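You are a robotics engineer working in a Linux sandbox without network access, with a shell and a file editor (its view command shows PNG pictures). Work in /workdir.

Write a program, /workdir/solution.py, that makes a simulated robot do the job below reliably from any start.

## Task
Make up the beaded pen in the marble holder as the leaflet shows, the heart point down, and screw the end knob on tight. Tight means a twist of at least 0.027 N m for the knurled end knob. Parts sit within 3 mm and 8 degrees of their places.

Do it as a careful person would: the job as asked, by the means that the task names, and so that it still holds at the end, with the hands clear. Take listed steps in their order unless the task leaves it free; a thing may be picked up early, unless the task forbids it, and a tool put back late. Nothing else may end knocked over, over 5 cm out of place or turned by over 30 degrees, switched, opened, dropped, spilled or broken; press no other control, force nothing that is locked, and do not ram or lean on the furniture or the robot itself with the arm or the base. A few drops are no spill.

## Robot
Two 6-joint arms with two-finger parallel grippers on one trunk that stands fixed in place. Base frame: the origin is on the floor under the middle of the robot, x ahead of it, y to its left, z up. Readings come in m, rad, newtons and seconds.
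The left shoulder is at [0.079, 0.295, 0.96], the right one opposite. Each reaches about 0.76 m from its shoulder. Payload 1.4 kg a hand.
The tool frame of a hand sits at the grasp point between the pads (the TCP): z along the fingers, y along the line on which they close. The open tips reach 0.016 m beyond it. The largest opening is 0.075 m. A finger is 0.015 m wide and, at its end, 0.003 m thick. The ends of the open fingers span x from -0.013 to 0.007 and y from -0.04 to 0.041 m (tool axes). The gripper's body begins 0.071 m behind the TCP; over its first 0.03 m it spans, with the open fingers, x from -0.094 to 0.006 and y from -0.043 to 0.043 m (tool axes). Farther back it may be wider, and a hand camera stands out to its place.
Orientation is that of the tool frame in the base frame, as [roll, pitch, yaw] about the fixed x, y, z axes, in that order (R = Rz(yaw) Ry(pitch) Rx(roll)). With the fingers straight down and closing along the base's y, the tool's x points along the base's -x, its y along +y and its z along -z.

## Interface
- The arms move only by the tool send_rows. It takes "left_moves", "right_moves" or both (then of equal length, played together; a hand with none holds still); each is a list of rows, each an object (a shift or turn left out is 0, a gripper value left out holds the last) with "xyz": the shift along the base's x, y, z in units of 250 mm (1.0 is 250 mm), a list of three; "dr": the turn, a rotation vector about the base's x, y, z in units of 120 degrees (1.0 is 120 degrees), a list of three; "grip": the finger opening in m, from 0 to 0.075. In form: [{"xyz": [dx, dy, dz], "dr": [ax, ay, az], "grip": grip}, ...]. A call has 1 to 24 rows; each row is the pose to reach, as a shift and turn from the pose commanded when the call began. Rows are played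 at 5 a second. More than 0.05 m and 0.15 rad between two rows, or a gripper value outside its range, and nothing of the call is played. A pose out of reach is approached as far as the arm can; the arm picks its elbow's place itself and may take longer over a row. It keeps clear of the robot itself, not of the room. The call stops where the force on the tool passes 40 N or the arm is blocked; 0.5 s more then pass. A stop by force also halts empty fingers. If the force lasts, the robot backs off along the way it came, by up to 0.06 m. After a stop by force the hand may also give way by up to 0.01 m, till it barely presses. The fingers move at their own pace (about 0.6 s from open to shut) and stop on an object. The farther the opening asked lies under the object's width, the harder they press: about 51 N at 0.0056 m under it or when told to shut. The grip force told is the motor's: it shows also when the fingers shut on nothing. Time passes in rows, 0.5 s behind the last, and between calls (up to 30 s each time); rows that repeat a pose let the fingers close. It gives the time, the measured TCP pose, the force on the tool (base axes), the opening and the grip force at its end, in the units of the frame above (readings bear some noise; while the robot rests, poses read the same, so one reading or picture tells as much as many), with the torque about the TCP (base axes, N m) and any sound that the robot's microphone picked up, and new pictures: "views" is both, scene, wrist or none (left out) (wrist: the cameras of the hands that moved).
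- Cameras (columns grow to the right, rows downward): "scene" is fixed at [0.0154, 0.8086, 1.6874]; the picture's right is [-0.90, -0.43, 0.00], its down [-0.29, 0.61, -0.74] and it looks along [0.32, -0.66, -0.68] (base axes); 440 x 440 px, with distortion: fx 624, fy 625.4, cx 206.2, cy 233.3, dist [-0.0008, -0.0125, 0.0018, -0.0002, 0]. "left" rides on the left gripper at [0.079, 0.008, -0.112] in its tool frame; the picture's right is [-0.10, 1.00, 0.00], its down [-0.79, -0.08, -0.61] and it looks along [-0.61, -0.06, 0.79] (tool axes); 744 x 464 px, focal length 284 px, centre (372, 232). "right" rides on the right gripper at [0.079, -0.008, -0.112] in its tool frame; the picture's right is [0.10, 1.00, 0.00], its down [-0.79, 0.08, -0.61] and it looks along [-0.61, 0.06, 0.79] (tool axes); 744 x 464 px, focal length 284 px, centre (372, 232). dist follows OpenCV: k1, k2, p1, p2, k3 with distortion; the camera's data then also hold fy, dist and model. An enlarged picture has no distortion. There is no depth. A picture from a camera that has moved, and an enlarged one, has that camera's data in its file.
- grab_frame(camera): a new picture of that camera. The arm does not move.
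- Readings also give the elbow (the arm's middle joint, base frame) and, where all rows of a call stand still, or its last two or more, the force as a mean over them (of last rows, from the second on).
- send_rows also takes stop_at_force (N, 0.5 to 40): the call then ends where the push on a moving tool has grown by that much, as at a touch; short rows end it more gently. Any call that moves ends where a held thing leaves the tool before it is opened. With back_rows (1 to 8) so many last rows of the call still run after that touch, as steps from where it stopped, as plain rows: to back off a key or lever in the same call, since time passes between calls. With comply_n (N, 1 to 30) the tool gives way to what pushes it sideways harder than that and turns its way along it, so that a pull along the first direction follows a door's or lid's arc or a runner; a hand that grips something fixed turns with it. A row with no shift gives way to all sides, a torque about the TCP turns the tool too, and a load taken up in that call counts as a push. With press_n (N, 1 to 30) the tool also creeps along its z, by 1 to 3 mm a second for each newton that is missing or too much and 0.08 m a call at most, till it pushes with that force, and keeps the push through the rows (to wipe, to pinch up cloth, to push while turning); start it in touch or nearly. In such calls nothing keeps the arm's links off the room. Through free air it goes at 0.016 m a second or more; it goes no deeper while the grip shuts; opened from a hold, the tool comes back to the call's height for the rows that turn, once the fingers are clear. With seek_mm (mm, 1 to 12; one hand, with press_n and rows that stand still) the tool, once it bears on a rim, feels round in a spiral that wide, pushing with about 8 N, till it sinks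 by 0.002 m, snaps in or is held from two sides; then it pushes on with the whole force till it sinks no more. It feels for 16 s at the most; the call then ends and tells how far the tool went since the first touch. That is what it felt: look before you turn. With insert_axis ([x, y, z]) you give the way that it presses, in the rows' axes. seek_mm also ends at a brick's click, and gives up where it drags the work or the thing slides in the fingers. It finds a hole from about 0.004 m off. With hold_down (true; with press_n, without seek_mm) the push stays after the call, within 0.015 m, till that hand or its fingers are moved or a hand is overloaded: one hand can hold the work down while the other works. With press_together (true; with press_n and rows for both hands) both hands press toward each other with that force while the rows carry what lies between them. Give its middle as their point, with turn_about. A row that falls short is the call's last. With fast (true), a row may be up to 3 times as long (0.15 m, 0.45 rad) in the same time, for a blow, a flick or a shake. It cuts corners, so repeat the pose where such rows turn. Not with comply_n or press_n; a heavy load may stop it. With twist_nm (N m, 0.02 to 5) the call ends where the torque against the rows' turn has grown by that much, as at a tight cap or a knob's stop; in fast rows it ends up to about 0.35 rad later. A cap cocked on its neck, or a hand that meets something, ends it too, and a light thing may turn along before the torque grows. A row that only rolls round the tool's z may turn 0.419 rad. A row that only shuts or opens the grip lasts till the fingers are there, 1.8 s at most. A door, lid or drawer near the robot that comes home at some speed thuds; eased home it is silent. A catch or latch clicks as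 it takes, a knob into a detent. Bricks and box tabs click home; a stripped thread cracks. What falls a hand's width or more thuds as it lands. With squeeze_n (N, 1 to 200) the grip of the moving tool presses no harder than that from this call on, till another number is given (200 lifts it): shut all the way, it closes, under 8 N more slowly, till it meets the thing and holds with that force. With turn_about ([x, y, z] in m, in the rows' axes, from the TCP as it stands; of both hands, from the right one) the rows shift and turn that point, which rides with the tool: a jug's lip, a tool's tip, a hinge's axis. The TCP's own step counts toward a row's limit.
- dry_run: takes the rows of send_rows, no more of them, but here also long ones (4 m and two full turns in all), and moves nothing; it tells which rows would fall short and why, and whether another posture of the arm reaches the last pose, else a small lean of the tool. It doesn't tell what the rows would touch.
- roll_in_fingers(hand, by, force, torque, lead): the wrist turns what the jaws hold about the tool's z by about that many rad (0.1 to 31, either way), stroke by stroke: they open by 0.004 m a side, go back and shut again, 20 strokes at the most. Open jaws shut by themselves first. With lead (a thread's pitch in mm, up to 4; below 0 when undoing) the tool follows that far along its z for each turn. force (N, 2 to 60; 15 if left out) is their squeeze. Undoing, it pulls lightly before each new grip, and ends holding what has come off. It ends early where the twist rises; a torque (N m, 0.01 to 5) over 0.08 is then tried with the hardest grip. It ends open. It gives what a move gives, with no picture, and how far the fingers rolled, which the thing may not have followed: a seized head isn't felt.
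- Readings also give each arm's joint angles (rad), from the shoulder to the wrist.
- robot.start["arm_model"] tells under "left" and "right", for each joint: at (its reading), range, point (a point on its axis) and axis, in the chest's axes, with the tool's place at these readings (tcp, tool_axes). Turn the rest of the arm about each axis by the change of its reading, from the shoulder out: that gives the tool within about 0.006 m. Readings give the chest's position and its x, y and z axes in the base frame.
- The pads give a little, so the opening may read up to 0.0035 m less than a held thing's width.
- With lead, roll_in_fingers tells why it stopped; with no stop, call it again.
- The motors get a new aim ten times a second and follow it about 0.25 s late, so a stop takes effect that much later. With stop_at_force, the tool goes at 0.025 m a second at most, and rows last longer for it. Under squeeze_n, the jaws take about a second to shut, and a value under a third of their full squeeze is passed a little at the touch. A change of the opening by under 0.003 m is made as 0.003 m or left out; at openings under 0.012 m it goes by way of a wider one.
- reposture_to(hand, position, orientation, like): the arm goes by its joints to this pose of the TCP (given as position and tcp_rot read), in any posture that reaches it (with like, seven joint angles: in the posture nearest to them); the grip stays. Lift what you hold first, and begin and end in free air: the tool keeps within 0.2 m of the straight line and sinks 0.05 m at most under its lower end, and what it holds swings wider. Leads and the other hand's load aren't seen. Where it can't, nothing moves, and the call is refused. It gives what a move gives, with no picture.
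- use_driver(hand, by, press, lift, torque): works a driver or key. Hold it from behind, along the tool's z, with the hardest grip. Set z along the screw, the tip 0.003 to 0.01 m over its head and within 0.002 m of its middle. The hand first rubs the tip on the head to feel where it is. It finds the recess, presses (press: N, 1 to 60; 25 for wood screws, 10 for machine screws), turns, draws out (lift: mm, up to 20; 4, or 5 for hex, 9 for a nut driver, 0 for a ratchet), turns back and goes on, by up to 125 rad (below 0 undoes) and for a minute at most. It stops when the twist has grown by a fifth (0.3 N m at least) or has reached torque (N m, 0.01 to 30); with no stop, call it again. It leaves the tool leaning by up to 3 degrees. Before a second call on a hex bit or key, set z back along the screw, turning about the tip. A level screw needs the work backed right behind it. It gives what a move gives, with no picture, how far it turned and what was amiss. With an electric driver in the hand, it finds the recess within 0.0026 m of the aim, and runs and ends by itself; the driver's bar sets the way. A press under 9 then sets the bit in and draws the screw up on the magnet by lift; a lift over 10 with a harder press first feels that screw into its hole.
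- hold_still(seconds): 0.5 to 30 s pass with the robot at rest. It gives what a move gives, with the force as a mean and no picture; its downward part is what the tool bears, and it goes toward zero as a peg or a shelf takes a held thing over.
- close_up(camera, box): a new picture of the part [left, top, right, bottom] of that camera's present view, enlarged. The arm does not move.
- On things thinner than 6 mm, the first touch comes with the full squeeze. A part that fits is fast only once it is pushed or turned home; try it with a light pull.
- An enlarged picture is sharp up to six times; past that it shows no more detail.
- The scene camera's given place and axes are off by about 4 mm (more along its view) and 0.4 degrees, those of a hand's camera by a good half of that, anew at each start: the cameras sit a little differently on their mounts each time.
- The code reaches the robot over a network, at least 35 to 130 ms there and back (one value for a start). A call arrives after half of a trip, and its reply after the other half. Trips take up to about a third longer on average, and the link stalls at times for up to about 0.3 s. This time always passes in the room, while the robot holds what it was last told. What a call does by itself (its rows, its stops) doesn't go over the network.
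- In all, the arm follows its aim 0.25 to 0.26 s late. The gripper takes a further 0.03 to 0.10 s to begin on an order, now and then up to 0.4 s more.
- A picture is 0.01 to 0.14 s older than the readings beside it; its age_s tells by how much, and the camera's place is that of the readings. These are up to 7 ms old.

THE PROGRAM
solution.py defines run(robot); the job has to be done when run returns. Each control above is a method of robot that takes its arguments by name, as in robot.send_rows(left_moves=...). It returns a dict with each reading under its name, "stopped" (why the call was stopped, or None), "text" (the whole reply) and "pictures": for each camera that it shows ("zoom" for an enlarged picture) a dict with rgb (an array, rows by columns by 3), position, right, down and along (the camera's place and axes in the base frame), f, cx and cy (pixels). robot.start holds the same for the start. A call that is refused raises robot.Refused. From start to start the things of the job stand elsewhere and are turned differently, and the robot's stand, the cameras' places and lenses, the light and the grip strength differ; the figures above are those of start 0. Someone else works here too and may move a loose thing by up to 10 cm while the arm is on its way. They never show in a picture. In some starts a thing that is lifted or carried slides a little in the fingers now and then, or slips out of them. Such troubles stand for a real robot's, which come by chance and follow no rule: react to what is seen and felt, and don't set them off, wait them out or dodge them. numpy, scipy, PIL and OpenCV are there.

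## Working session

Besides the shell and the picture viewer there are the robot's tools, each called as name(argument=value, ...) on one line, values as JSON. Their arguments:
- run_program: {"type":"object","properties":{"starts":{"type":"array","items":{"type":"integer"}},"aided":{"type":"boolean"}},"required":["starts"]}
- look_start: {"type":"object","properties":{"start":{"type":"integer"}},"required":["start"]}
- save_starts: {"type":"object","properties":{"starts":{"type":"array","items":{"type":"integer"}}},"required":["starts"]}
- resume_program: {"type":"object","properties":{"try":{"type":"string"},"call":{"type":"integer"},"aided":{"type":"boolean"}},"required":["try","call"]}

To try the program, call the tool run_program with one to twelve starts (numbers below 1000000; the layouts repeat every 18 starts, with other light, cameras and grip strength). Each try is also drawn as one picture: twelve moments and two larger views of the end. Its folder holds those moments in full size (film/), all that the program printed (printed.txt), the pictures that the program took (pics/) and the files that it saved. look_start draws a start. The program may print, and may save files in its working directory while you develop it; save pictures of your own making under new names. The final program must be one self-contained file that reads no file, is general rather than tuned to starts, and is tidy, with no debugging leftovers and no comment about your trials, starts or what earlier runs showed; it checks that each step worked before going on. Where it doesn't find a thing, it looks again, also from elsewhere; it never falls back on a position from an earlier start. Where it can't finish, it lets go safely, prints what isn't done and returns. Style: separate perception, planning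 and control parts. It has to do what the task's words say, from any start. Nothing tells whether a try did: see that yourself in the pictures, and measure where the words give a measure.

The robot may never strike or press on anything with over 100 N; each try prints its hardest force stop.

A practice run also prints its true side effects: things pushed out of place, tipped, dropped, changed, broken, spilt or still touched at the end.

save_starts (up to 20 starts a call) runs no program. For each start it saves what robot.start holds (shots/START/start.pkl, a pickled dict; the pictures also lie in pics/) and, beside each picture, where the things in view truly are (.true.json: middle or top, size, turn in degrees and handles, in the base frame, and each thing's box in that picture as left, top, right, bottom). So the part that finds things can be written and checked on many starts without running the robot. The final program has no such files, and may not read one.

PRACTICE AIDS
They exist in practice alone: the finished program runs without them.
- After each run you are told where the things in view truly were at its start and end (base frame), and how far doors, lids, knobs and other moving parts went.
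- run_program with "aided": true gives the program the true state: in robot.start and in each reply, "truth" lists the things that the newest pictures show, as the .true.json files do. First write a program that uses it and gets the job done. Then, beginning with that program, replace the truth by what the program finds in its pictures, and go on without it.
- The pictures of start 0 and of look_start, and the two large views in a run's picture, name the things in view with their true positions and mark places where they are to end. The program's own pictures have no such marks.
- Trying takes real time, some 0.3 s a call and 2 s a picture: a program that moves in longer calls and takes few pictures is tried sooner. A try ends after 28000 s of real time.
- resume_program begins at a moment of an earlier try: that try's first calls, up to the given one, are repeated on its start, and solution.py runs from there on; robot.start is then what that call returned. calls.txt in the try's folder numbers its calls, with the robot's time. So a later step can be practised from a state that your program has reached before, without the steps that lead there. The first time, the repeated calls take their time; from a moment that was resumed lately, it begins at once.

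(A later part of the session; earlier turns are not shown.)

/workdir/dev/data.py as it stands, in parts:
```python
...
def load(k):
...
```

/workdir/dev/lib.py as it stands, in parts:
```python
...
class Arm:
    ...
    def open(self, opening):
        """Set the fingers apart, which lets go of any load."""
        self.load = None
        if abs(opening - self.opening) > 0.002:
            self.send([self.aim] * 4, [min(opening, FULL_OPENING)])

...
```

run_program(starts=[65,69,70,71,73,74,75,77,79,81,82,84], aided=true)

```text
start 65: the program ran to its end; ended at 1432 s after 649 calls; force stops 0; side effects: none; picture: runs/042_start65/film.png
truly, at the start (base frame, m): marble pen holder middle [0.543, -0.018, 0.762], turned 121.0 degrees; pen barrel middle [0.509, 0.14, 0.761], turned 61.0 degrees; purple bead middle [0.46, -0.103, 0.757], turned -21.0 degrees; gold spacer middle [0.439, 0.144, 0.744], turned 14.0 degrees; heart bead middle [0.413, 0.035, 0.75], turned -108.0 degrees; gold spacer middle [0.51, -0.185, 0.754], turned -74.0 degrees; green bead middle [0.402, 0.122, 0.747], turned -85.0 degrees; knurled end knob middle [0.401, -0.142, 0.748], turned -70.0 degrees; pen rest middle [0.523, 0.166, 0.75], turned -119.0 degrees; bead board middle [0.485, -0.16, 0.748], turned -90.0 degrees; washi dispenser middle [0.487, -0.32, 0.78], turned -90.0 degrees; leaflet middle [0.702, 0.001, 0.883], turned -91.0 degrees
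truly, at the end (base frame, m): marble pen holder middle [0.543, -0.019, 0.762], turned 119.0 degrees; pen barrel middle [0.542, -0.019, 0.827], turned -64.0 degrees; purple bead middle [0.541, -0.019, 0.843], turned -63.0 degrees; gold spacer middle [0.54, -0.019, 0.882], turned -10.0 degrees; heart bead middle [0.541, -0.019, 0.868], turned -167.0 degrees; gold spacer middle [0.541, -0.019, 0.854], turned -122.0 degrees; green bead middle [0.54, -0.019, 0.893], turned -114.0 degrees; knurled end knob middle [0.54, -0.019, 0.91], turned -66.0 degrees; washi dispenser middle [0.487, -0.32, 0.78], turned -90.0 degrees; purple washi roll middle [0.454, -0.623, 0.767], turned 0.0 degrees; roll rest middle [0.455, -0.65, 0.745], turned -90.0 degrees; bead board middle [0.485, -0.16, 0.748], turned -90.0 degrees; green washi roll middle [0.454, -0.678, 0.767], turned 0.0 degrees
The pen is made up and its knob is tight.

start 69: the program ran to its end; ended at 1427 s after 638 calls; force stops 0; side effects: none; picture: runs/042_start69/film.png
truly, at the start (base frame, m): marble pen holder middle [0.567, 0.21, 0.762], turned -169.0 degrees; pen barrel middle [0.444, 0.171, 0.761], turned 84.0 degrees; purple bead middle [0.512, 0.04, 0.747], turned 115.0 degrees; gold spacer middle [0.542, 0.094, 0.744], turned -59.0 degrees; heart bead middle [0.505, 0.089, 0.75], turned -43.0 degrees; gold spacer middle [0.414, 0.02, 0.744], turned -153.0 degrees; green bead middle [0.389, -0.239, 0.747], turned 32.0 degrees; knurled end knob middle [0.372, -0.136, 0.748], turned 126.0 degrees; pen rest middle [0.447, 0.2, 0.75], turned -96.0 degrees; bead board middle [0.485, -0.11, 0.748], turned -90.0 degrees; washi dispenser middle [0.487, -0.27, 0.78], turned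 -90.0 degrees; leaflet middle [0.704, 0.04, 0.883], turned -90.0 degrees
truly, at the end (base frame, m): marble pen holder middle [0.567, 0.21, 0.762], turned -170.0 degrees; pen barrel middle [0.568, 0.21, 0.827], turned -55.0 degrees; purple bead middle [0.568, 0.21, 0.843], turned 155.0 degrees; gold spacer middle [0.567, 0.21, 0.854], turned -87.0 degrees; heart bead middle [0.567, 0.21, 0.868], turned -17.0 degrees; gold spacer middle [0.567, 0.21, 0.882], turned -128.0 degrees; green bead middle [0.567, 0.21, 0.893], turned 73.0 degrees; knurled end knob middle [0.568, 0.21, 0.91], turned -167.0 degrees; purple washi roll middle [0.454, -0.573, 0.767], turned 0.0 degrees; washi dispenser middle [0.487, -0.27, 0.78], turned -90.0 degrees; pen rest middle [0.446, 0.2, 0.75], turned -96.0 degrees; roll rest middle [0.455, -0.6, 0.745], turned -90.0 degrees; green washi roll middle [0.454, -0.628, 0.767], turned 0.0 degrees; pink washi roll middle [0.544, -0.573, 0.767], turned 0.0 degrees; roll rest middle [0.545, -0.6, 0.745], turned -90.0 degrees
The pen is made up and its knob is tight.

start 70: the program ran to its end; ended at 1976 s after 851 calls; force stops 0; side effects: none; picture: runs/042_start70/film.png
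truly, at the start (base frame, m): marble pen holder middle [0.544, 0.094, 0.762], turned 91.0 degrees; pen barrel middle [0.441, 0.283, 0.761], turned 117.0 degrees; purple bead middle [0.468, 0.049, 0.747], turned -52.0 degrees; gold spacer middle [0.404, 0.148, 0.744], turned -66.0 degrees; heart bead middle [0.571, -0.091, 0.75], turned 40.0 degrees; green bead middle [0.401, -0.095, 0.747], turned 157.0 degrees; knurled end knob middle [0.593, 0.028, 0.748], turned 98.0 degrees; bead board middle [0.485, -0.06, 0.748], turned -90.0 degrees; washi dispenser middle [0.488, -0.22, 0.78], turned -90.0 degrees; pen rest middle [0.428, 0.309, 0.75], turned -63.0 degrees; leaflet middle [0.698, 0.102, 0.883], turned -89.0 degrees
truly, at the end (base frame, m): marble pen holder middle [0.499, 0.126, 0.762], turned 92.0 degrees; pen barrel middle [0.499, 0.125, 0.827], turned -34.0 degrees; purple bead middle [0.498, 0.126, 0.843], turned -66.0 degrees; gold spacer middle [0.498, 0.126, 0.882], turned -69.0 degrees; heart bead middle [0.498, 0.126, 0.868], turned 52.0 degrees; gold spacer middle [0.498, 0.126, 0.854], turned -156.0 degrees; green bead middle [0.498, 0.126, 0.893], turned 159.0 degrees; knurled end knob middle [0.498, 0.125, 0.91], turned 102.0 degrees; pen rest middle [0.428, 0.309, 0.75], turned -63.0 degrees; purple washi roll middle [0.454, -0.522, 0.767], turned 0.0 degrees; green washi roll middle [0.454, -0.577, 0.767], turned 0.0 degrees; roll rest middle [0.455, -0.55, 0.745], turned -90.0 degrees; washi dispenser middle [0.488, -0.22, 0.78], turned -90.0 degrees; pink washi roll middle [0.544, -0.523, 0.767], turned 0.0 degrees; roll rest middle [0.545, -0.55, 0.745], turned -90.0 degrees; wooden spindle middle [0.499, -0.669, 0.76], turned 0.0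 degrees
Setback: the holder is not where it stood
Setback: the barrel does not go into the socket
The pen is made up and its knob is tight.

start 71: the program ran to its end; ended at 1775 s after 783 calls; force stops 0; side effects: none; picture: runs/042_start71/film.png
truly, at the start (base frame, m): marble pen holder middle [0.303, 0.189, 0.762], turned -5.0 degrees; pen barrel middle [0.394, 0.198, 0.761], turned 79.0 degrees; purple bead middle [0.471, 0.081, 0.747], turned -162.0 degrees; gold spacer middle [0.383, -0.009, 0.744], turned 177.0 degrees; heart bead middle [0.296, 0.1, 0.75], turned 163.0 degrees; gold spacer middle [0.474, 0.043, 0.744], turned 79.0 degrees; green bead middle [0.369, 0.036, 0.747], turned -107.0 degrees; knurled end knob middle [0.312, -0.04, 0.748], turned -97.0 degrees; washi dispenser middle [0.387, -0.27, 0.78], turned -90.0 degrees; purple washi roll middle [0.354, -0.573, 0.767], turned 0.0 degrees; pen rest middle [0.4, 0.226, 0.75], turned -101.0 degrees; pink washi roll middle [0.444, -0.573, 0.767], turned 0.0 degrees; roll rest middle [0.355, -0.6, 0.745], turned -90.0 degrees; green washi roll middle [0.354, -0.628, 0.767], turned 0.0 degrees; leaflet middle [0.603, -0.4, 0.883], turned -90.0 degrees; roll rest middle [0.445, -0.6, 0.745], turned -90.0 degrees
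truly, at the end (base frame, m): marble pen holder middle [0.304, 0.189, 0.762], turned -8.0 degrees; pen barrel middle [0.303, 0.188, 0.827], turned 48.0 degrees; purple bead middle [0.302, 0.188, 0.843], turned 165.0 degrees; gold spacer middle [0.302, 0.188, 0.882], turned -174.0 degrees; heart bead middle [0.302, 0.188, 0.868], turned 135.0 degrees; gold spacer middle [0.302, 0.188, 0.854], turned 82.0 degrees; green bead middle [0.302, 0.188, 0.893], turned -101.0 degrees; knurled end knob middle [0.302, 0.188, 0.91], turned -69.0 degrees; washi dispenser middle [0.387, -0.27, 0.78], turned -90.0 degrees; purple washi roll middle [0.354, -0.573, 0.767], turned 0.0 degrees; roll rest middle [0.355, -0.6, 0.745], turned -90.0 degrees; green washi roll middle [0.354, -0.628, 0.767], turned 0.0 degrees; pen rest middle [0.4, 0.226, 0.75], turned -101.0 degrees; pink washi roll middle [0.444, -0.573, 0.767], turned 0.0 degrees; leaflet middle [0.603, -0.4, 0.883], turned -90.0 degrees; roll rest middle [0.445, -0.6, 0.745], turned -90.0 degrees
Setback: the left arm did not get through: out of reach
The pen is made up and its knob is tight.

start 73: the program ran to its end; ended at 1501 s after 663 calls; force stops 0; side effects: none; picture: runs/042_start73/film.png
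truly, at the start (base frame, m): marble pen holder middle [0.517, 0.098, 0.762], turned 15.0 degrees; pen barrel middle [0.489, 0.246, 0.761], turned 102.0 degrees; purple bead middle [0.566, -0.082, 0.747], turned -27.0 degrees; gold spacer middle [0.376, -0.008, 0.744], turned 122.0 degrees; heart bead middle [0.391, 0.267, 0.75], turned -131.0 degrees; gold spacer middle [0.581, -0.122, 0.744], turned -163.0 degrees; green bead middle [0.415, 0.162, 0.747], turned 51.0 degrees; knurled end knob middle [0.596, 0.056, 0.748], turned 157.0 degrees; pen rest middle [0.483, 0.275, 0.75], turned -78.0 degrees; bead board middle [0.485, -0.06, 0.748], turned -90.0 degrees; washi dispenser middle [0.488, -0.22, 0.78], turned -90.0 degrees; leaflet middle [0.704, 0.09, 0.883], turned -90.0 degrees
truly, at the end (base frame, m): marble pen holder middle [0.517, 0.098, 0.762], turned 15.0 degrees; pen barrel middle [0.517, 0.096, 0.827], turned -45.0 degrees; purple bead middle [0.516, 0.096, 0.843], turned 17.0 degrees; gold spacer middle [0.517, 0.095, 0.882], turned -178.0 degrees; heart bead middle [0.517, 0.095, 0.868], turned 160.0 degrees; gold spacer middle [0.516, 0.095, 0.854], turned -67.0 degrees; green bead middle [0.517, 0.094, 0.893], turned 42.0 degrees; knurled end knob middle [0.596, 0.056, 0.748], turned 157.0 degrees; purple washi roll middle [0.454, -0.522, 0.767], turned 0.0 degrees; green washi roll middle [0.454, -0.577, 0.767], turned 0.0 degrees; roll rest middle [0.455, -0.55, 0.745], turned -90.0 degrees; pen rest middle [0.483, 0.275, 0.75], turned -78.0 degrees; washi dispenser middle [0.488, -0.22, 0.78], turned -90.0 degrees; pink washi roll middle [0.544, -0.523, 0.767], turned 0.0 degrees; roll rest middle [0.545, -0.55, 0.745], turned -90.0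 degrees; wooden spindle middle [0.499, -0.669, 0.76], turned 0.0 degrees
Setback: the gold spacer is not where it lay
Setback: the gold spacer is not where it lay
Setback: the end knob is not where it lay
Setback: the end knob is not where it lay
Setback: the end knob is not where it lay
Setback: the end knob is not where it lay
Not done: the end knob is not in place; the knob is not tight

start 74: the program ran to its end; ended at 1830 s after 816 calls; force stops 0; side effects: none; picture: runs/042_start74/film.png
truly, at the start (base frame, m): marble pen holder middle [0.602, 0.073, 0.762], turned 9.0 degrees; pen barrel middle [0.571, 0.233, 0.761], turned 120.0 degrees; purple bead middle [0.443, -0.11, 0.747], turned -104.0 degrees; gold spacer middle [0.65, 0.193, 0.744], turned -88.0 degrees; heart bead middle [0.437, 0.06, 0.75], turned 12.0 degrees; gold spacer middle [0.529, -0.005, 0.744], turned 156.0 degrees; green bead middle [0.521, 0.045, 0.747], turned -62.0 degrees; knurled end knob middle [0.488, 0.111, 0.748], turned 98.0 degrees; pen rest middle [0.556, 0.258, 0.75], turned -60.0 degrees; bead board middle [0.535, -0.11, 0.748], turned -90.0 degrees; washi dispenser middle [0.537, -0.27, 0.78], turned -90.0 degrees
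truly, at the end (base frame, m): marble pen holder middle [0.6, 0.07, 0.762], turned 3.0 degrees; pen barrel middle [0.6, 0.07, 0.827], turned -62.0 degrees; purple bead middle [0.599, 0.07, 0.843], turned -114.0 degrees; gold spacer middle [0.599, 0.07, 0.882], turned -116.0 degrees; heart bead middle [0.599, 0.07, 0.868], turned -48.0 degrees; gold spacer middle [0.599, 0.07, 0.854], turned 159.0 degrees; green bead middle [0.598, 0.07, 0.893], turned -89.0 degrees; knurled end knob middle [0.599, 0.07, 0.91], turned 105.0 degrees; purple washi roll middle [0.504, -0.573, 0.767], turned 0.0 degrees; washi dispenser middle [0.537, -0.27, 0.78], turned -90.0 degrees; green washi roll middle [0.504, -0.628, 0.767], turned 0.0 degrees; roll rest middle [0.505, -0.6, 0.745], turned -90.0 degrees; pen rest middle [0.556, 0.258, 0.75], turned -60.0 degrees
Setback: the left arm did not get through: stopped in row 1 (left hand): the held thing left the tool; the commanded pose is now the measured one
Setback: the end knob sticks on the rod
The pen is made up and its knob is tight.

start 75: the program ran to its end; ended at 1345 s after 609 calls; force stops 0; side effects: none; picture: runs/042_start75/film.png
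truly, at the start (base frame, m): marble pen holder middle [0.486, 0.095, 0.762], turned 9.0 degrees; pen barrel middle [0.421, 0.284, 0.761], turned 95.0 degrees; purple bead middle [0.57, -0.102, 0.747], turned 118.0 degrees; gold spacer middle [0.469, 0.174, 0.744], turned -113.0 degrees; heart bead middle [0.574, 0.023, 0.75], turned 65.0 degrees; gold spacer middle [0.398, 0.009, 0.744], turned 2.0 degrees; green bead middle [0.365, 0.039, 0.747], turned -165.0 degrees; knurled end knob middle [0.497, 0.216, 0.748], turned 128.0 degrees; washi dispenser middle [0.487, -0.22, 0.78], turned -90.0 degrees; bead board middle [0.485, -0.06, 0.748], turned -90.0 degrees; pen rest middle [0.419, 0.313, 0.75], turned -85.0 degrees
truly, at the end (base frame, m): marble pen holder middle [0.486, 0.095, 0.762], turned 9.0 degrees; pen barrel middle [0.486, 0.096, 0.827], turned -55.0 degrees; purple bead middle [0.486, 0.096, 0.843], turned 166.0 degrees; gold spacer middle [0.487, 0.097, 0.854], turned -153.0 degrees; heart bead middle [0.487, 0.096, 0.868], turned 31.0 degrees; gold spacer middle [0.486, 0.097, 0.882], turned 8.0 degrees; green bead middle [0.486, 0.097, 0.893], turned -152.0 degrees; knurled end knob middle [0.486, 0.097, 0.91], turned 127.0 degrees; pen rest middle [0.419, 0.313, 0.75], turned -85.0 degrees; purple washi roll middle [0.454, -0.523, 0.767], turned 0.0 degrees; green washi roll middle [0.454, -0.578, 0.767], turned 0.0 degrees; roll rest middle [0.455, -0.55, 0.745], turned -90.0 degrees; washi dispenser middle [0.487, -0.22, 0.78], turned -90.0 degrees; pink washi roll middle [0.544, -0.523, 0.767], turned 0.0 degrees; roll rest middle [0.545, -0.55, 0.745], turned -90.0 degrees; wooden spindle middle [0.499, -0.669, 0.76], turned 0.0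 degrees
The pen is made up and its knob is tight.

start 77: the program ran to its end; ended at 1827 s after 816 calls; force stops 0; side effects: none; picture: runs/042_start77/film.png
truly, at the start (base frame, m): marble pen holder middle [0.56, 0.133, 0.762], turned -148.0 degrees; pen barrel middle [0.542, 0.291, 0.761], turned 109.0 degrees; purple bead middle [0.454, 0.002, 0.747], turned -22.0 degrees; gold spacer middle [0.438, 0.06, 0.744], turned 157.0 degrees; heart bead middle [0.61, 0.27, 0.75], turned 80.0 degrees; gold spacer middle [0.458, 0.245, 0.744], turned 17.0 degrees; green bead middle [0.636, 0.032, 0.747], turned -23.0 degrees; knurled end knob middle [0.459, 0.135, 0.748], turned 33.0 degrees; washi dispenser middle [0.537, -0.17, 0.78], turned -90.0 degrees; bead board middle [0.535, -0.01, 0.748], turned -90.0 degrees; pen rest middle [0.532, 0.319, 0.75], turned -71.0 degrees
truly, at the end (base frame, m): marble pen holder middle [0.56, 0.133, 0.762], turned -148.0 degrees; pen barrel middle [0.558, 0.133, 0.827], turned -29.0 degrees; purple bead middle [0.558, 0.132, 0.843], turned 100.0 degrees; gold spacer middle [0.557, 0.132, 0.854], turned -168.0 degrees; heart bead middle [0.557, 0.133, 0.868], turned 77.0 degrees; gold spacer middle [0.557, 0.133, 0.882], turned 9.0 degrees; green bead middle [0.556, 0.133, 0.893], turned -10.0 degrees; knurled end knob middle [0.556, 0.133, 0.911], turned 101.0 degrees; purple washi roll middle [0.504, -0.473, 0.767], turned 0.0 degrees; green washi roll middle [0.504, -0.528, 0.767], turned 0.0 degrees; roll rest middle [0.505, -0.5, 0.745], turned -90.0 degrees; pen rest middle [0.532, 0.319, 0.75], turned -71.0 degrees; pink washi roll middle [0.594, -0.473, 0.767], turned 0.0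 degrees
Setback: the purple bead is not where it lay
Setback: the left arm did not get through: stopped in row 6 (left hand): the held thing left the tool; the commanded pose is now the measured one
The pen is made up and its knob is tight.

start 79: the program ran to its end; ended at 1356 s after 641 calls; force stops 0; side effects: none; picture: runs/042_start79/film.png
truly, at the start (base frame, m): marble pen holder middle [0.546, -0.025, 0.762], turned -69.0 degrees; pen barrel middle [0.537, 0.163, 0.761], turned 125.0 degrees; purple bead middle [0.425, -0.029, 0.747], turned 131.0 degrees; gold spacer middle [0.424, 0.044, 0.744], turned 38.0 degrees; heart bead middle [0.366, -0.129, 0.75], turned 56.0 degrees; gold spacer middle [0.48, 0.062, 0.744], turned 120.0 degrees; green bead middle [0.568, -0.18, 0.747], turned 85.0 degrees; knurled end knob middle [0.515, -0.156, 0.747], turned -78.0 degrees; bead board middle [0.457, -0.169, 0.748], turned -80.0 degrees; washi dispenser middle [0.487, -0.32, 0.78], turned -90.0 degrees; pen rest middle [0.521, 0.187, 0.75], turned -55.0 degrees; leaflet middle [0.694, -0.002, 0.883], turned -89.0 degrees; leaflet middle [0.703, -0.45, 0.883], turned -90.0 degrees
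truly, at the end (base frame, m): marble pen holder middle [0.546, -0.025, 0.762], turned -70.0 degrees; pen barrel middle [0.546, -0.025, 0.827], turned -73.0 degrees; purple bead middle [0.546, -0.025, 0.843], turned 136.0 degrees; gold spacer middle [0.546, -0.026, 0.882], turned 13.0 degrees; heart bead middle [0.546, -0.026, 0.868], turned 24.0 degrees; gold spacer middle [0.546, -0.025, 0.854], turned 83.0 degrees; green bead middle [0.546, -0.025, 0.893], turned 89.0 degrees; knurled end knob middle [0.546, -0.026, 0.911], turned -86.0 degrees; washi dispenser middle [0.487, -0.32, 0.78], turned -90.0 degrees; purple washi roll middle [0.454, -0.623, 0.767], turned 0.0 degrees; bead board middle [0.454, -0.17, 0.748], turned -80.0 degrees; roll rest middle [0.455, -0.65, 0.745], turned -90.0 degrees; green washi roll middle [0.454, -0.678, 0.767], turned 0.0 degrees; pen rest middle [0.521, 0.187, 0.75], turned -55.0 degrees
The pen is made up and its knob is tight.

start 81: the program ran to its end; ended at 1528 s after 677 calls; force stops 0; side effects: none; picture: runs/042_start81/film.png
truly, at the start (base frame, m): marble pen holder middle [0.509, 0.066, 0.762], turned 141.0 degrees; pen barrel middle [0.339, 0.139, 0.761], turned 133.0 degrees; purple bead middle [0.573, 0.067, 0.747], turned -142.0 degrees; gold spacer middle [0.378, 0.031, 0.744], turned -130.0 degrees; heart bead middle [0.492, -0.085, 0.75], turned 64.0 degrees; gold spacer middle [0.389, 0.19, 0.744], turned -96.0 degrees; green bead middle [0.446, -0.004, 0.747], turned 1.0 degrees; knurled end knob middle [0.657, -0.009, 0.748], turned 171.0 degrees; pen rest middle [0.32, 0.161, 0.75], turned -47.0 degrees; leaflet middle [0.625, 0.23, 0.883], turned -45.0 degrees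; bead board middle [0.598, -0.053, 0.748], turned -45.0 degrees
truly, at the end (base frame, m): marble pen holder middle [0.524, 0.129, 0.762], turned 140.0 degrees; pen barrel middle [0.524, 0.129, 0.827], turned 14.0 degrees; purple bead middle [0.524, 0.13, 0.843], turned -140.0 degrees; gold spacer middle [0.524, 0.13, 0.882], turned -116.0 degrees; heart bead middle [0.524, 0.13, 0.868], turned 26.0 degrees; gold spacer middle [0.524, 0.129, 0.854], turned -97.0 degrees; green bead middle [0.524, 0.13, 0.893], turned 18.0 degrees; knurled end knob middle [0.524, 0.13, 0.91], turned 172.0 degrees; pen rest middle [0.32, 0.161, 0.75], turned -47.0 degrees; leaflet middle [0.625, 0.23, 0.883], turned -45.0 degrees
Setback: the right camera has no view of the work: the holder is not where it stood
The pen is made up and its knob is tight.

start 82: the program ran to its end; ended at 1670 s after 725 calls; force stops 0; side effects: none; picture: runs/042_start82/film.png
truly, at the start (base frame, m): marble pen holder middle [0.32, 0.158, 0.762], turned -162.0 degrees; pen barrel middle [0.431, 0.23, 0.761], turned 113.0 degrees; purple bead middle [0.551, -0.088, 0.747], turned -9.0 degrees; gold spacer middle [0.337, -0.189, 0.744], turned 173.0 degrees; heart bead middle [0.529, -0.021, 0.75], turned -63.0 degrees; gold spacer middle [0.518, 0.125, 0.744], turned 61.0 degrees; green bead middle [0.429, 0.098, 0.747], turned 115.0 degrees; knurled end knob middle [0.517, -0.214, 0.748], turned 79.0 degrees; pen rest middle [0.419, 0.257, 0.75], turned -67.0 degrees; bead board middle [0.435, -0.11, 0.748], turned -90.0 degrees; washi dispenser middle [0.437, -0.27, 0.78], turned -90.0 degrees; leaflet middle [0.654, 0.04, 0.883], turned -90.0 degrees
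truly, at the end (base frame, m): marble pen holder middle [0.32, 0.158, 0.762], turned -162.0 degrees; pen barrel middle [0.319, 0.158, 0.827], turned -106.0 degrees; purple bead middle [0.319, 0.158, 0.843], turned 28.0 degrees; gold spacer middle [0.318, 0.158, 0.854], turned -55.0 degrees; heart bead middle [0.319, 0.158, 0.868], turned -35.0 degrees; gold spacer middle [0.318, 0.158, 0.882], turned 32.0 degrees; green bead middle [0.318, 0.158, 0.893], turned 123.0 degrees; knurled end knob middle [0.318, 0.159, 0.91], turned 65.0 degrees; purple washi roll middle [0.404, -0.573, 0.767], turned 0.0 degrees; washi dispenser middle [0.437, -0.27, 0.78], turned -90.0 degrees; pen rest middle [0.418, 0.256, 0.75], turned -67.0 degrees; roll rest middle [0.405, -0.6, 0.745], turned -90.0 degrees; green washi roll middle [0.404, -0.628, 0.767], turned 0.0 degrees; pink washi roll middle [0.494, -0.573, 0.767], turned 0.0 degrees; roll rest middle [0.495, -0.6, 0.745], turned -90.0 degrees; bead board middle [0.435, -0.11, 0.748], turned -90.0 degrees
Setback: the gold spacer is not where it lay
The pen is made up and its knob is tight.

start 84: the program ran to its end; ended at 1663 s after 724 calls; force stops 0; side effects: none; picture: runs/042_start84/film.png
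truly, at the start (base frame, m): marble pen holder middle [0.448, 0.194, 0.762], turned 103.0 degrees; pen barrel middle [0.565, 0.227, 0.761], turned 118.0 degrees; purple bead middle [0.631, 0.074, 0.747], turned 87.0 degrees; gold spacer middle [0.58, 0.054, 0.744], turned -99.0 degrees; heart bead middle [0.541, 0.029, 0.75], turned 155.0 degrees; gold spacer middle [0.452, -0.057, 0.744], turned -113.0 degrees; green bead middle [0.494, 0.037, 0.747], turned 72.0 degrees; knurled end knob middle [0.535, 0.103, 0.748], turned 32.0 degrees; pen rest middle [0.552, 0.252, 0.75], turned -62.0 degrees; bead board middle [0.535, -0.11, 0.748], turned -90.0 degrees; washi dispenser middle [0.537, -0.27, 0.78], turned -90.0 degrees
truly, at the end (base frame, m): marble pen holder middle [0.447, 0.194, 0.762], turned 103.0 degrees; pen barrel middle [0.447, 0.194, 0.827], turned -82.0 degrees; purple bead middle [0.446, 0.194, 0.843], turned 86.0 degrees; gold spacer middle [0.446, 0.194, 0.882], turned -101.0 degrees; heart bead middle [0.446, 0.194, 0.868], turned 147.0 degrees; gold spacer middle [0.446, 0.194, 0.854], turned -97.0 degrees; green bead middle [0.446, 0.194, 0.893], turned 74.0 degrees; knurled end knob middle [0.446, 0.194, 0.91], turned 37.0 degrees; purple washi roll middle [0.504, -0.573, 0.767], turned 0.0 degrees; washi dispenser middle [0.537, -0.27, 0.78], turned -90.0 degrees; roll rest middle [0.505, -0.6, 0.745], turned -90.0 degrees; green washi roll middle [0.504, -0.628, 0.767], turned 0.0 degrees; pen rest middle [0.552, 0.253, 0.75], turned -62.0 degrees
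Setback: the gold spacer is not where it lay
The pen is made up and its knob is tight.
```

```bash
cd /workdir; grep -h "SETBACK\|PICK\|relocate\|identify\|scene\|PUT" runs/042_start73/log.txt | cut -c1-210
```

```text
[50] scene table 735.0 holder [516. 100. 779.] pen False walls 1 blocks 11 [('pen', 484, 280, 757), ('pen', 446, -224, 757), ('pur', 566, -78, 742), ('gre', 416, 164, 742), ('hea', 388, 268, 747), ('hea', 488, 
[62] identify [58, 62] end knob [598. 60. 737.] -> end knob [599.  60.5 740.9] ax[0. 0.] yaw0 T-off [ 3.  4.5 -7.1] yaw 157 tilt 0 [1, 0.93]
[66] identify [64, 66] pen barrel [484. 280. 757.] -> pen barrel [489.5 250.7 757.6] axlying -78/0 yaw-78 T-off [ 0.5 4.7 -3.4] yaw 102 tilt 90 [0.74, 0.91]
[66] PICK pen barrel l yaw -78 tilt-24 lean 0 hold 65 w11.5 o24 gz-3.1 c0.46
[72]  relocate [64, 66, 72] [-2.2 -0.1 2.3] pen barrel [487.2 250.6 759.9] axlying -78/0 yaw96 T-off [-1.8 4.6 -1.1] yaw 102 tilt 90 [0.81, 0.75, 0.66]
[102] identify [100, 102] purple bead [566. -78. 742.] -> purple bead [567.3 -81.3 738.3] ax[0. 0.] yaw0 T-off [ 1.3 0.7 -8.7] yaw -27 tilt 0 [1, 0.99]
[102] PICK purple bead r yaw  0 tilt 40 lean 0 hold 40 w16 o28 gz12 c0.29
[108]  relocate [100, 102, 108] [ 0.2 -0.2 -0.7] purple bead [567.5 -81.5 737.6] ax[-0. -0.] yaw0 T-off [ 1.5 0.5 -9.4] yaw -27 tilt 0 [1, 0.99, 0.99]
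[154] identify [151, 154] end knob [ 582. -118. 737.] -> gold spacer [ 584.4 -118.5 734.4] ax[0. 0.] yaw0 T-off [ 3.4 3.5 -9.6] yaw -163 tilt 0 [0.95, 0.87]
[154] PICK gold spacer r yaw -44 tilt 40 lean 0 hold 40 w14 o26 gz15.2 c0.45
[160]  relocate [151, 154, 160] [-2.5 -2.7 1. ] gold spacer [ 581.9 -121.2 735.4] ax[-0. -0.] yaw0 T-off [ 0.9 0.8 -8.6] yaw -163 tilt 0 [0.94, 0.84, 0.85]
[221] identify [219, 221] heart bead [388. 268. 747.] -> heart bead [390.1 268.4 750.6] ax[0. 0.] yaw50 T-off [-0.9 1.4 0.6] yaw -131 tilt 0 [0.99, 0.8]
[221] PICK heart bead l yaw 50 tilt 29 lean 0 hold 29 w11 o23 gz10 c0.17
[225]  relocate [219, 221, 225] [-1.1 1.4 -0.1] heart bead [388.9 269.8 750.5] ax[ 0. -0.] yaw49 T-off [-2.1 2.8 0.5] yaw -131 tilt 0 [1, 0.82, 0.83]
[266] identify [264, 266] end knob [376. -6. 742.] -> gold spacer [377.8 -4.5 735.4] ax[0. 0.] yaw0 T-off [ 1.8 3.5 -8.6] yaw 122 tilt 0 [0.95, 0.91]
[266] PICK gold spacer l yaw -45 tilt 29 lean 0 hold 29 w14 o26 gz15.2 c0.18
[274]  relocate [264, 266, 274] [ 0.3 -2.2 5.5] gold spacer [378.1 -6.6 741. ] ax[-0. -0.] yaw0 T-off [ 2.1 1.4 -3. ] yaw 122 tilt 0 [0.96, 0.85, 1]
[274] SETBACK the gold spacer is not where it lay
[307] scene table 735.0 holder [518. 100. 779.] pen True walls 1 blocks 11 [('gre', 416, 164, 742), ('hea', 446, -238, 757), ('hea', 446, -216, 757), ('end', 598, 60, 737), ('end', 376, -6, 742)]
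[319] identify [314, 319] end knob [598. 60. 737.] -> end knob [595.6 61.2 744.2] ax[0. 0.] yaw0 T-off [-0.4 5.2 -3.8] yaw 157 tilt 0 [1, 1]
[326] identify [323, 326] end knob [376. -6. 742.] -> gold spacer [378.1 -4.2 736. ] ax[0. 0.] yaw0 T-off [ 2.1 3.8 -8. ] yaw 122 tilt 0 [0.92, 0.98]
[326] PICK gold spacer l yaw -15 tilt 25 lean 0 hold 25 w14 o26 gz14.5 c0.24
[334]  relocate [323, 326, 334] [ 0.6 -2.6 4.6] gold spacer [378.8 -6.7 740.7] ax[-0. -0.] yaw0 T-off [ 2.8 1.3 -3.3] yaw 122 tilt 0 [0.91, 0.98, 0.99]
[334] SETBACK the gold spacer is not where it lay
[373] scene table 735.0 holder [518. 100. 779.] pen True walls 1 blocks 11 [('gre', 416, 164, 742), ('hea', 446, -238, 757), ('hea', 446, -216, 757), ('end', 598, 60, 737), ('end', 376, -6, 742)]
[384] identify [380, 384] end knob [598. 60. 737.] -> end knob [596.7 61. 743.1] ax[0. 0.] yaw0 T-off [ 0.7 5. -4.9] yaw 157 tilt 0 [1, 1]
[391] identify [388, 391] end knob [376. -6. 742.] -> gold spacer [376.7 -5.1 736.3] ax[0. 0.] yaw0 T-off [ 0.7 2.9 -7.7] yaw 122 tilt 0 [0.96, 0.98]
[391] PICK gold spacer l yaw -74 tilt 29 lean 0 hold 29 w14 o26 gz15.2 c0.25
[401]  relocate [388, 391, 401] [ 1.1 -2.5 4. ] gold spacer [377.9 -7.6 740.3] ax[ 0. -0.] yaw0 T-off [ 1.9 0.4 -3.7] yaw 122 tilt 0 [0.97, 0.96, 1]
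[438] identify [436, 438] green bead [416. 164. 742.] -> green bead [415.3 165.3 744.9] ax[0. 0.] yaw0 T-off [ 0.3 3.3 -2.1] yaw 51 tilt 0 [1, 0.91]
[438] PICK green bead l yaw -15 tilt 29 lean 0 hold 29 w16 o28 gz12 c0.09
[442]  relocate [436, 438, 442] [ 0.1 0.1 -0. ] green bead [415.4 165.4 744.9] ax[ 0. -0.] yaw0 T-off [ 0.4 3.4 -2.1] yaw 51 tilt 0 [1, 0.92, 1]
[450] SETBACK the left arm did not get through: stopped in row 2 (left hand): the held thing left the tool; the commanded pose is now the measured one
[491] PICK end knob r yaw 59 tilt 45 lean 0 hold 45 w14 o26 gz12.4 c0.48
[497]  relocate [380, 384, 497] [ 1.3 -1.7 -4.6] end knob [598.1 59.3 738.5] ax[-0. 0.] yaw0 T-off [ 2.1 3.3 -9.5] yaw 157 tilt 0 [1, 1, 1]
[497] SETBACK the end knob is not where it lay
[531] scene table 735.0 holder [520. 100. 779.] pen True walls 1 blocks 11 [('hea', 446, -238, 757), ('hea', 446, -212, 757), ('end', 598, 60, 737)]
[541] identify [538, 541] end knob [598. 60. 737.] -> end knob [596.3 60.8 742.6] ax[0. 0.] yaw0 T-off [ 0.3 4.8 -5.4] yaw 157 tilt 0 [0.94, 1]
[541] PICK end knob r yaw 74 tilt 45 lean 0 hold 45 w14 o26 gz12.4 c1.06
[550]  relocate [538, 541, 550] [ 3.7 -1.1 -3.8] end knob [600.  59.7 738.8] ax[0. 0.] yaw0 T-off [ 4.  3.7 -9.2] yaw 157 tilt 0 [0.94, 1, 0.95]
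[550] SETBACK the end knob is not where it lay
[588] scene table 735.0 holder [520. 100. 779.] pen True walls 1 blocks 11 [('hea', 446, -238, 757), ('hea', 446, -216, 757), ('end', 598, 60, 737)]
[599] identify [595, 599] end knob [598. 60. 737.] -> end knob [595.9 59.8 743.5] ax[0. 0.] yaw0 T-off [-0.1 3.8 -4.5] yaw 157 tilt 0 [1, 1]
[599] PICK end knob r yaw 59 tilt 45 lean 0 hold 45 w14 o26 gz12.4 c1.39
[606]  relocate [595, 599, 606] [ 2.1 -1.9 -5.5] end knob [598.  57.9 737.9] ax[-0. 0.] yaw0 T-off [ 2.  1.9 -10.1] yaw 157 tilt 0 [1, 1, 1]
[606] SETBACK the end knob is not where it lay
[643] scene table 735.0 holder [520. 100. 779.] pen True walls 1 blocks 11 [('hea', 446, -238, 757), ('hea', 446, -214, 757), ('end', 598, 60, 737)]
[653] identify [650, 653] end knob [598. 60. 737.] -> end knob [596.  60.9 743.7] ax[0. 0.] yaw0 T-off [ 0.  4.9 -4.3] yaw 157 tilt 0 [0.97, 1]
[653] PICK end knob r yaw 74 tilt 50 lean 0 hold 50 w14 o26 gz12.6 c1.70
[659]  relocate [650, 653, 659] [ 2.4 -2.1 -5.5] end knob [598.4 58.8 738.1] ax[0. 0.] yaw0 T-off [ 2.4 2.8 -9.9] yaw 157 tilt 0 [0.94, 1, 0.93]
[659] SETBACK the end knob is not where it lay
```

```bash
cd /workdir; awk -F'[][]' '{n=$2+0; if(n>=50&&n<=215) print}' runs/042_start70/log.txt | cut -c1-220; grep -B8 "SETBACK" runs/042_start71/log.txt | cut -c1-200
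```

```text
[50] calib 0.21
[50] scene table 731.0 holder [544. 94. 775.] pen False walls 1 blocks 12 [('pen', 428, 310, 753), ('pen', 622, 172, 753), ('pur', 466, 48, 743), ('gre', 398, -96, 743), ('hea', 574, -88, 748), ('hea', 438, 290, 753), ('
[55]  socket [53, 55] (([542.5, 93.8, 778.8]), ([-1.5, -0.2, 3.8]), (-29)) [([0.544, 0.094, 0.762], 91)]
[60] identify [57, 60] purple bead [466. 48. 743.] -> purple bead [466.9 48.7 742.1] ax[0. 0.] yaw0 T-off [-1.1 -0.3 -4.9] yaw -52 tilt 0 [1, 1]
[65] identify [63, 65] end knob [590. 26. 738.] -> end knob [591.4 28. 741.8] ax[0. 0.] yaw0 T-off [-1.6 0. -6.2] yaw 98 tilt 0 [1, 1]
[70] identify [67, 70] end knob [560. 162. 738.] -> gold spacer [561.4 163.3 737.6] ax[0. 0.] yaw0 T-off [-1.6 0.3 -6.4] yaw 150 tilt 0 [0.86, 0.99]
[70] ---- step 0 real 191s cpu 31s
[74] identify [72, 74] pen barrel [428. 310. 753.] -> pen barrel [439.9 281.5 756.1] axlying -63/0 yaw-63 T-off [-1.1 -1.5 -4.9] yaw 117 tilt 90 [0.8, 0.79]
[74] PICK pen barrel l yaw -63 tilt-24 lean 0 hold 65 w11.5 o24 gz-3.1 c0.35
[79]  relocate [72, 74, 79] [0. 1.5 0.6] pen barrel [439.9 282.9 756.7] axlying -62/0 yaw126 T-off [-1.1 -0.1 -4.3] yaw 117 tilt 90 [0.78, 0.76, 0.74]
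[83]  shut 25 11.0 at [427.2 306.8 764.4]
[84] picked opening 11.0
[84] ---- step 0 real 207s cpu 33s
[91]  load [90, 91] off [-26.7  0.1 -3.6] pen barrel [542.3 93.3 886.5] ax[ 0.5 -0.2] yaw-29 T-off [ 1.3 1.3 -7.5] yaw -29 tilt 0 F0.26 [0.81, 0.65] 9 [ 0.2 -0.5 -1.9]
[91]  socket [90, 91] (([533.6, 95. , 780.9]), ([-8.9, 1.2, 2.1]), (11)) [([0.499, 0.126, 0.762], 92)]
[91]  => across, along [ 8.2 26.6]
[91]  watcher dist 291.5 elev 23.0 az diff 119.3 worker yaw -29.0
[95]  load [94, 95] off [-26.5  0.1 -3.8] pen barrel [532.1 95.2 868.8] ax[ 0.5 -0.3] yaw-29 T-off [ 1.1 1.2 -7.2] yaw -30 tilt 0 F0.10 [0.82, 0.67] 9 [ 0.2 0. -1.8]
[95]  socket [94, 95] (([529.2, 85.6, 778.5]), ([-4.5, -9.4, -2.4]), (15)) [([0.499, 0.126, 0.762], 92)]
[95] SETBACK the holder is not where it stood
[131] scene table 731.0 holder [500. 128. 775.] pen False walls 1 blocks 12 [('pen', 160, -460, 753), ('pen', 624, 174, 753), ('pur', 466, 48, 743), ('gre', 398, -96, 743), ('hea', 574, -88, 748), ('hea', 446, -240, 753)
[136]  socket [134, 136] (([497.7, 123.9, 778.5]), ([-2.3, -4.1, 3.5]), (-28)) [([0.499, 0.126, 0.762], 92)]
[136] ---- step 0 real 300s cpu 47s
[136] ---- step 0 real 300s cpu 47s
[143]  load [142, 143] off [-26.1  0.1 -2.2] pen barrel [498.2 125.1 882.9] ax[0.8 0.3] yaw31 T-off [ 1.2 -0.9 -6.1] yaw 3 tilt 1 F0.09 [0.54, 0.76] 9 [ 1.1 0.3 -0.7]
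[143]  socket [142, 143] (([498.4, 125.5, 777.6]), ([ 0.7, 1.6, -0.9]), (-28)) [([0.499, 0.126, 0.762], 92)]
[143]  => across, along [ 1.5 26.4]
[143]  watcher dist 379.4 elev 23.5 az diff 66.5 worker yaw 32.0
[147]  load [146, 147] off [-25.1  0.1 -2.6] pen barrel [497.8 126.3 865. ] ax[0.8 0.3] yaw31 T-off [-0.2 -0.7 -7. ] yaw 3 tilt 0 F0.14 [0.84, 0.84] 2 [-0.2 -1.7 -0.8]
[147]  socket [146, 147] (([497.2, 125.3, 777.6]), ([-1.2, -0.2, -0. ]), (-26)) [([0.499, 0.126, 0.762], 92)]
[147]  => across, along [0.7 8.4]
[150]  load [149, 150] off [-26.9 -0.2 -1.5] pen barrel [499.1 126.7 838.8] ax[-0.5 -0.8] yaw32 T-off [ 2.1 1.7 -6.2] yaw 3 tilt 2 F0.38 [0.61, 0.58] 9 [ 3.1 -3.3 0.8]
[150]  => across, along [ 3.6 -17.8]
[153]  load [152, 153] off [-27.6 -0.3 -1. ] pen barrel [499.1 126.6 839.3] ax[-0.9 -1. ] yaw40 T-off [ 2.1 1.6 -5.7] yaw 11 tilt 2 F0.33 [0.59, 0.71] 9 [ 2.6 -1.2 1. ]
[153]  => across, along [ 4.2 -17.3]
[156]  load [155, 156] off [-28.3 -0.4 -0.2] pen barrel [499.4 125.5 839.1] ax[-1.2 -0.8] yaw25 T-off [ 3.4 0.5 -5.9] yaw -4 tilt 3 F0.28 [0.62, 0.7] 9 [ 3.4 -3.2 1.2]
[156]  => across, along [ 4.1 -17.4]
[159]  load [158, 159] off [-28.9 -0.4  0.5] pen barrel [499.4 126.7 839.5] ax[-1. -0.8] yaw48 T-off [ 2.4 1.7 -4.5] yaw 19 tilt 2 F0.26 [0.6, 0.63] 9 [ 3.3 -2.8 2. ]
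[159]  => across, along [ 4.4 -17.1]
[162]  load [161, 162] off [-29.2 -0.5  0.8] pen barrel [500.2 126. 839. ] ax[-1.6 -0.1] yaw17 T-off [ 4.2 -0. -6. ] yaw -12 tilt 3 F0.35 [0.63, 0.63] 9 [ 4.5 -2.4 0.8]
[162]  => across, along [ 5.3 -17.5]
[162] SETBACK the barrel does not go into the socket
[197] scene table 731.0 holder [500. 128. 775.] pen False walls 1 blocks 12 [('pen', 446, -230, 753), ('pen', 210, -104, 753), ('pur', 466, 48, 743), ('gre', 398, -96, 743), ('hea', 574, -88, 748), ('hea', 446, -242, 753
[202]  socket [200, 202] (([498.5, 123.8, 778.5]), ([-1.5, -4.2, 3.5]), (-27)) [([0.499, 0.126, 0.762], 92)]
[202] ---- step 0 real 422s cpu 65s
[202] PUT DOWN None
[265]  load [264, 265] off [ 1.5 0.2 16.1] gold spacer [289. 188.8 899.1] ax[0. 0.4] yaw20 T-off [-9. -0.2 -2.9] yaw 98 tilt 1 F0.73 [0.85, 0.67] 9 [-1.1 0.8 3.6]
[265]  pen [262, 263] pen barrel [290.2 187.7 824. ] ax[-0.6 0.8] yaw0 T-off [-10.8 -1.3 -3. ] yaw 55 tilt 2 [0.95, 0.81]
[265]  => across, along [ 0.4 -7.9]
[270]  pen [269, 270] pen barrel [290.3 190. 824. ] ax[-0.4 1.3] yaw0 T-off [-10.7 -0.  -3. ] yaw 55 tilt 2 [0.84, 0.73]
[270]  height gold spacer 27.3 expected 27.0 [0.73, 0.89]
[271] ---- step 3 real 450s cpu 62s
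[271] PICK heart bead l yaw -17 tilt 15 lean 0 hold 15 w11 o23 gz10 c0.16
[280]  relocate [57, 59, 280] [0.8 0.8 0.1] heart bead [282.2 99.6 746.1] ax[ 0. -0.] yaw162 T-off [-13.8 -0.4 -3.9] yaw 163 tilt 0 [1, 0.99, 1]
[281] SETBACK the left arm did not get through: out of reach
```

```bash
cd /workdir; grep -B14 -A3 "SETBACK" runs/042_start74/log.txt | cut -c1-200; echo; grep "stroke\|height end\|height green" runs/042_start77/log.txt | tail -14 | cut -c1-100;  grep -B6 "left the tool" runs/042_start77/log.txt | cut -c1-160; grep "stroke\|height end\|height green" runs/042_start79/log.txt | tail -9| cut -c1-100; cd dev; python3 - <<'E'
import pickle,numpy as np
np.set_printoptions(precision=2,suppress=True)
S=pickle.load(open('/workdir/runs/042_start71/sends.pkl','rb'))
for s in S:
    if 272<=s[0]<=283 or 320<s[0]<345: print(s[0],s[1],s[7])
E
```

```text
[97]  watcher dist 293.5 elev 11.8 az diff 86.1 worker yaw -21.2
[100]  load [99, 100] off [-29.9  0.1 -2.8] pen barrel [591.7 73.8 862.3] ax[-0.1 -0.2] yaw-51 T-off [-9.3 -1.2 -8.7] yaw -51 tilt 1 F0.65 [0.85, 0.8] 2 [-0.7 0.  0.3]
[100]  socket [99, 100] (([590.8, 71.7, 775. ]), ([-0.7, -1.6, 0.3]), (12)) [([0.602, 0.073, 0.762], 9)]
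[100]  => across, along [2.7 8.3]
[104]  load [103, 104] off [-30.  0.1 -2.7] pen barrel [591.1 72. 864.6] ax[-0.1 0.1] yaw-50 T-off [-7.9 -0. -8.4] yaw -51 tilt 1 F0.93 [0.83, 0.83] 2 [-0.5 -0.1 0.9]
[104]  socket [103, 104] (([591.7, 72.7, 775.1]), ([0.9, 1. , 0.1]), (8)) [([0.602, 0.073, 0.762], 9)]
[104]  => across, along [ 1. 10.5]
[107]  load [106, 107] off [-30.3 -0.  -2.7] pen barrel [591.1 72.6 829.8] ax[-0.2 0.1] yaw-51 T-off [-8.9 -0.4 -9.2] yaw -52 tilt 1 F0.65 [0.58, 0.81] 9 [-0.6 0.2 0.4]
[107]  => across, along [ 0.5 -24.3]
[111]  pen [110, 111] pen barrel [589.7 72.3 817.6] ax[-0.9 0.8] yaw0 T-off [-10.3 -0.7 -9.4] yaw -51 tilt 2 [0.91, 0.95]
[112] ---- step 1 real 247s cpu 36s
[119] identify [116, 119] purple bead [ 434. -112. 738.] -> purple bead [ 432. -112.6 740.9] ax[0. 0.] yaw0 T-off [-11.  -2.6 -6.1] yaw -104 tilt 0 [1, 1]
[119] PICK purple bead l yaw -45 tilt 35 lean 0 hold 35 w16 o28 gz12 c0.12
[126]  relocate [116, 119, 126] [ 0.4 -0.1 0.7] purple bead [ 432.4 -112.7 741.6] ax[-0. 0.] yaw0 T-off [-10.6 -2.7 -5.4] yaw -104 tilt 0 [1, 1, 1]
[136] SETBACK the left arm did not get through: stopped in row 1 (left hand): the held thing left the tool; the commanded pose is now the measured one
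[173] scene table 731.0 holder [592. 72. 775.] pen True walls 1 blocks 11 [('pur', 432, -114, 743), ('gre', 512, 44, 738), ('hea', 426, 58, 743), ('hea', 488, -296, 753), ('end', 478, 108, 738), ('end
[179]  pen [176, 179] pen barrel [591.  72.4 818.7] ax[-0.7 0.7] yaw0 T-off [-9. -0.6 -8.3] yaw -51 tilt 2 [0.88, 0.86]
[179] ---- step 1 real 316s cpu 44s
--
[469] picked opening 13.3
[469] ---- step 6 real 687s cpu 99s
[477]  load [476, 477] off [ 1.2 0.1 10. ] end knob [593.3 77.1 936.7] ax[1.5 1.3] yaw20 T-off [-6.7 -0.9 -9.3] yaw 116 tilt 2 F0.67 [1, 0.92] 2 [-2.8 -2.3 0.6]
[477]  pen [474, 475] pen barrel [592.7 72.2 818.1] ax[0.9 2.4] yaw0 T-off [-8.3 -2.8 -8.9] yaw -51 tilt 2 [0.71, 0.89]
[477]  => across, along [ 1.4 31.7]
[477]  watcher dist 303.9 elev 9.1 az diff 47.2 worker yaw -10.0
[482]  load [481, 482] off [ 1.2 0.1 10.1] end knob [591.9 78.1 906.2] ax[2. 1.8] yaw20 T-off [-7.1 0.1 -8.8] yaw 116 tilt 3 F0.74 [0.9, 0.66] 9 [-3.3 -1.3 1.7]
[482]  pen [479, 480] pen barrel [593.1 74.5 820. ] ax[-0.2 2.2] yaw0 T-off [-7.9 -0.5 -9. ] yaw -51 tilt 3 [0.82, 0.68]
[482]  => across, along [ 1.2 -0.7]
[482]  landing miss 1.1 wrist [-5.2 0.8]
[487]  load [486, 487] off [ 1.2 0.1 10.1] end knob [592.1 77.8 915.7] ax[0.3 2.2] yaw20 T-off [-6.9 -0.2 -9.3] yaw 115 tilt 2 F0.74 [0.9, 0.78] 2 [-3.8 -1.3 1.3]
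[487]  pen [484, 485] pen barrel [593.4 74.3 829.4] ax[-0.6 2.1] yaw0 T-off [-7.6 -0.7 -9.6] yaw -52 tilt 2 [0.77, 0.7]
[487]  => across, along [ 0.5 -0.6]
[488]  dip 11.3 went 10.1 [ 1.4 20.8 0.6 -6.4 -0.6 0. ]
[490] SETBACK the end knob sticks on the rod
[533] scene table 731.0 holder [592. 72. 775.] pen True walls 1 blocks 11 [('hea', 488, -294, 753), ('hea', 678, 120, 753), ('end', 556, 228, 738)]
[538]  pen [535, 538] pen barrel [591.8 74.3 818.6] ax[0.5 1.2] yaw0 T-off [-9.2 -0.7 -8.4] yaw -51 tilt 2 [0.54, 0.48]
[538]  height end knob 85.9 expected 85.0 [0.87, 0.68]

[764]  height end knob 83.4 expected 83.8 [0.86, 0.67]
[764]  height green bead 66.0 expected 66.0 [1, 0.95]
[770]  stroke 22 {'twist_nm': 0.04} False yaw -68.0
[775]  height end knob 83.4 expected 83.4 [0.91, 0.86]
[775]  height green bead 66.0 expected 66.0 [1, 0.93]
[783]  stroke 9 {} False yaw 31.7
[789]  height end knob 83.3 expected 83.4 [0.88, 0.7]
[789]  height green bead 66.0 expected 66.0 [1, 0.93]
[796]  stroke 9 {} False yaw 31.9
[802]  height end knob 83.4 expected 83.3 [0.88, 0.65]
[802]  height green bead 66.0 expected 66.0 [1, 0.98]
[807]  stroke 9 {} False yaw 31.5
[813]  height end knob 83.4 expected 83.4 [0.88, 0.65]
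[813]  height green bead 66.0 expected 66.0 [1, 0.98]
[387]  => across, along [ 2.4 33.1]
[387]  watcher dist 308.6 elev 8.8 az diff 72.9 worker yaw -25.2
[392]  load [391, 392] off [ 1. -0. 11.7] green bead [559.7 130.3 912.2] ax[-1.6 -0.1] yaw-9 T-off [ 4.7 -0.7 -8.8] yaw -36 tilt 8 F0.73 [0.84, 1] 2 [-1.3 -2.4 
[392]  pen [389, 390] pen barrel [560.4 130.7 818. ] ax[-0.7 -0.3] yaw0 T-off [ 2.4 -1.3 -9. ] yaw -28 tilt 2 [0.81, 0.8]
[392]  => across, along [0.6 8.2]
[392]  landing miss 0.6 wrist [-2.6 -1.5]
[393] SETBACK the left arm did not get through: stopped in row 6 (left hand): the held thing left the tool; the commanded pose is now the measured one
[602]  stroke 16 {'twist_nm': 0.03} True yaw 75.1
[608]  stroke 16 {'twist_nm': 0.03} False yaw -21.0
[614]  stroke 16 {'twist_nm': 0.03} True yaw 76.6
[622]  stroke 16 {'twist_nm': 0.03} True yaw 76.0
[627]  height end knob 83.4 expected 84.1 [0.69, 0.45]
[627]  height green bead 66.1 expected 66.0 [1, 0.55]
[633]  stroke 22 {'twist_nm': 0.04} False yaw -21.1
[638]  height end knob 83.3 expected 83.4 [0.57, 0.72]
[638]  height green bead 65.9 expected 66.0 [1, 0.76]
272 right [ 1.12  0.44  1.29  0.76  1.59 -0.09]
274 right [-0.38 -0.09  1.82  1.4   1.57 -0.43]
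275 left [-0.87 -0.09  2.04  1.33  0.52 -1.87]
277 left [ 0.79  0.04  1.83  0.62  1.47 -0.25]
278 left [0.8  0.23 2.3  0.26 1.73 0.44]
279 left [0.78 0.29 2.31 0.19 1.72 0.45]
282 left [0.78 0.28 2.31 0.21 1.72 0.45]
283 left [0.73 0.3  1.75 0.69 1.68 0.23]
322 left [ 0.77  0.4   1.73  0.74  1.55 -0.4 ]
323 left [0.83 0.37 1.97 0.58 1.77 0.88]
325 left [0.4  0.28 1.6  1.   1.7  0.61]
326 left [ 0.07 -0.13  2.07  0.96  1.57 -0.19]
327 left [ 0.07 -0.08  2.19  0.79  1.58 -0.19]
329 left [ 0.07 -0.08  2.19  0.79  1.58 -0.19]
330 left [0.63 0.06 1.75 0.75 2.   0.63]
331 left [0.73 0.43 2.02 0.57 1.6  0.39]
332 left [0.72 0.47 2.04 0.51 1.6  0.39]
334 left [0.72 0.5  2.06 0.47 1.6  0.39]
335 left [0.73 0.54 2.06 0.43 1.61 0.39]
336 left [0.73 0.54 2.06 0.43 1.61 0.39]
337 left [0.73 0.54 2.06 0.43 1.61 0.39]
338 left [0.73 0.44 2.02 0.57 1.61 0.39]
339 left [0.73 0.21 1.65 1.17 1.61 0.39]
340 left [ 0.48  0.02  1.87  1.11  1.58 -0.07]
342 right [ 1.38 -0.04  2.    0.62  2.38  0.82]
```

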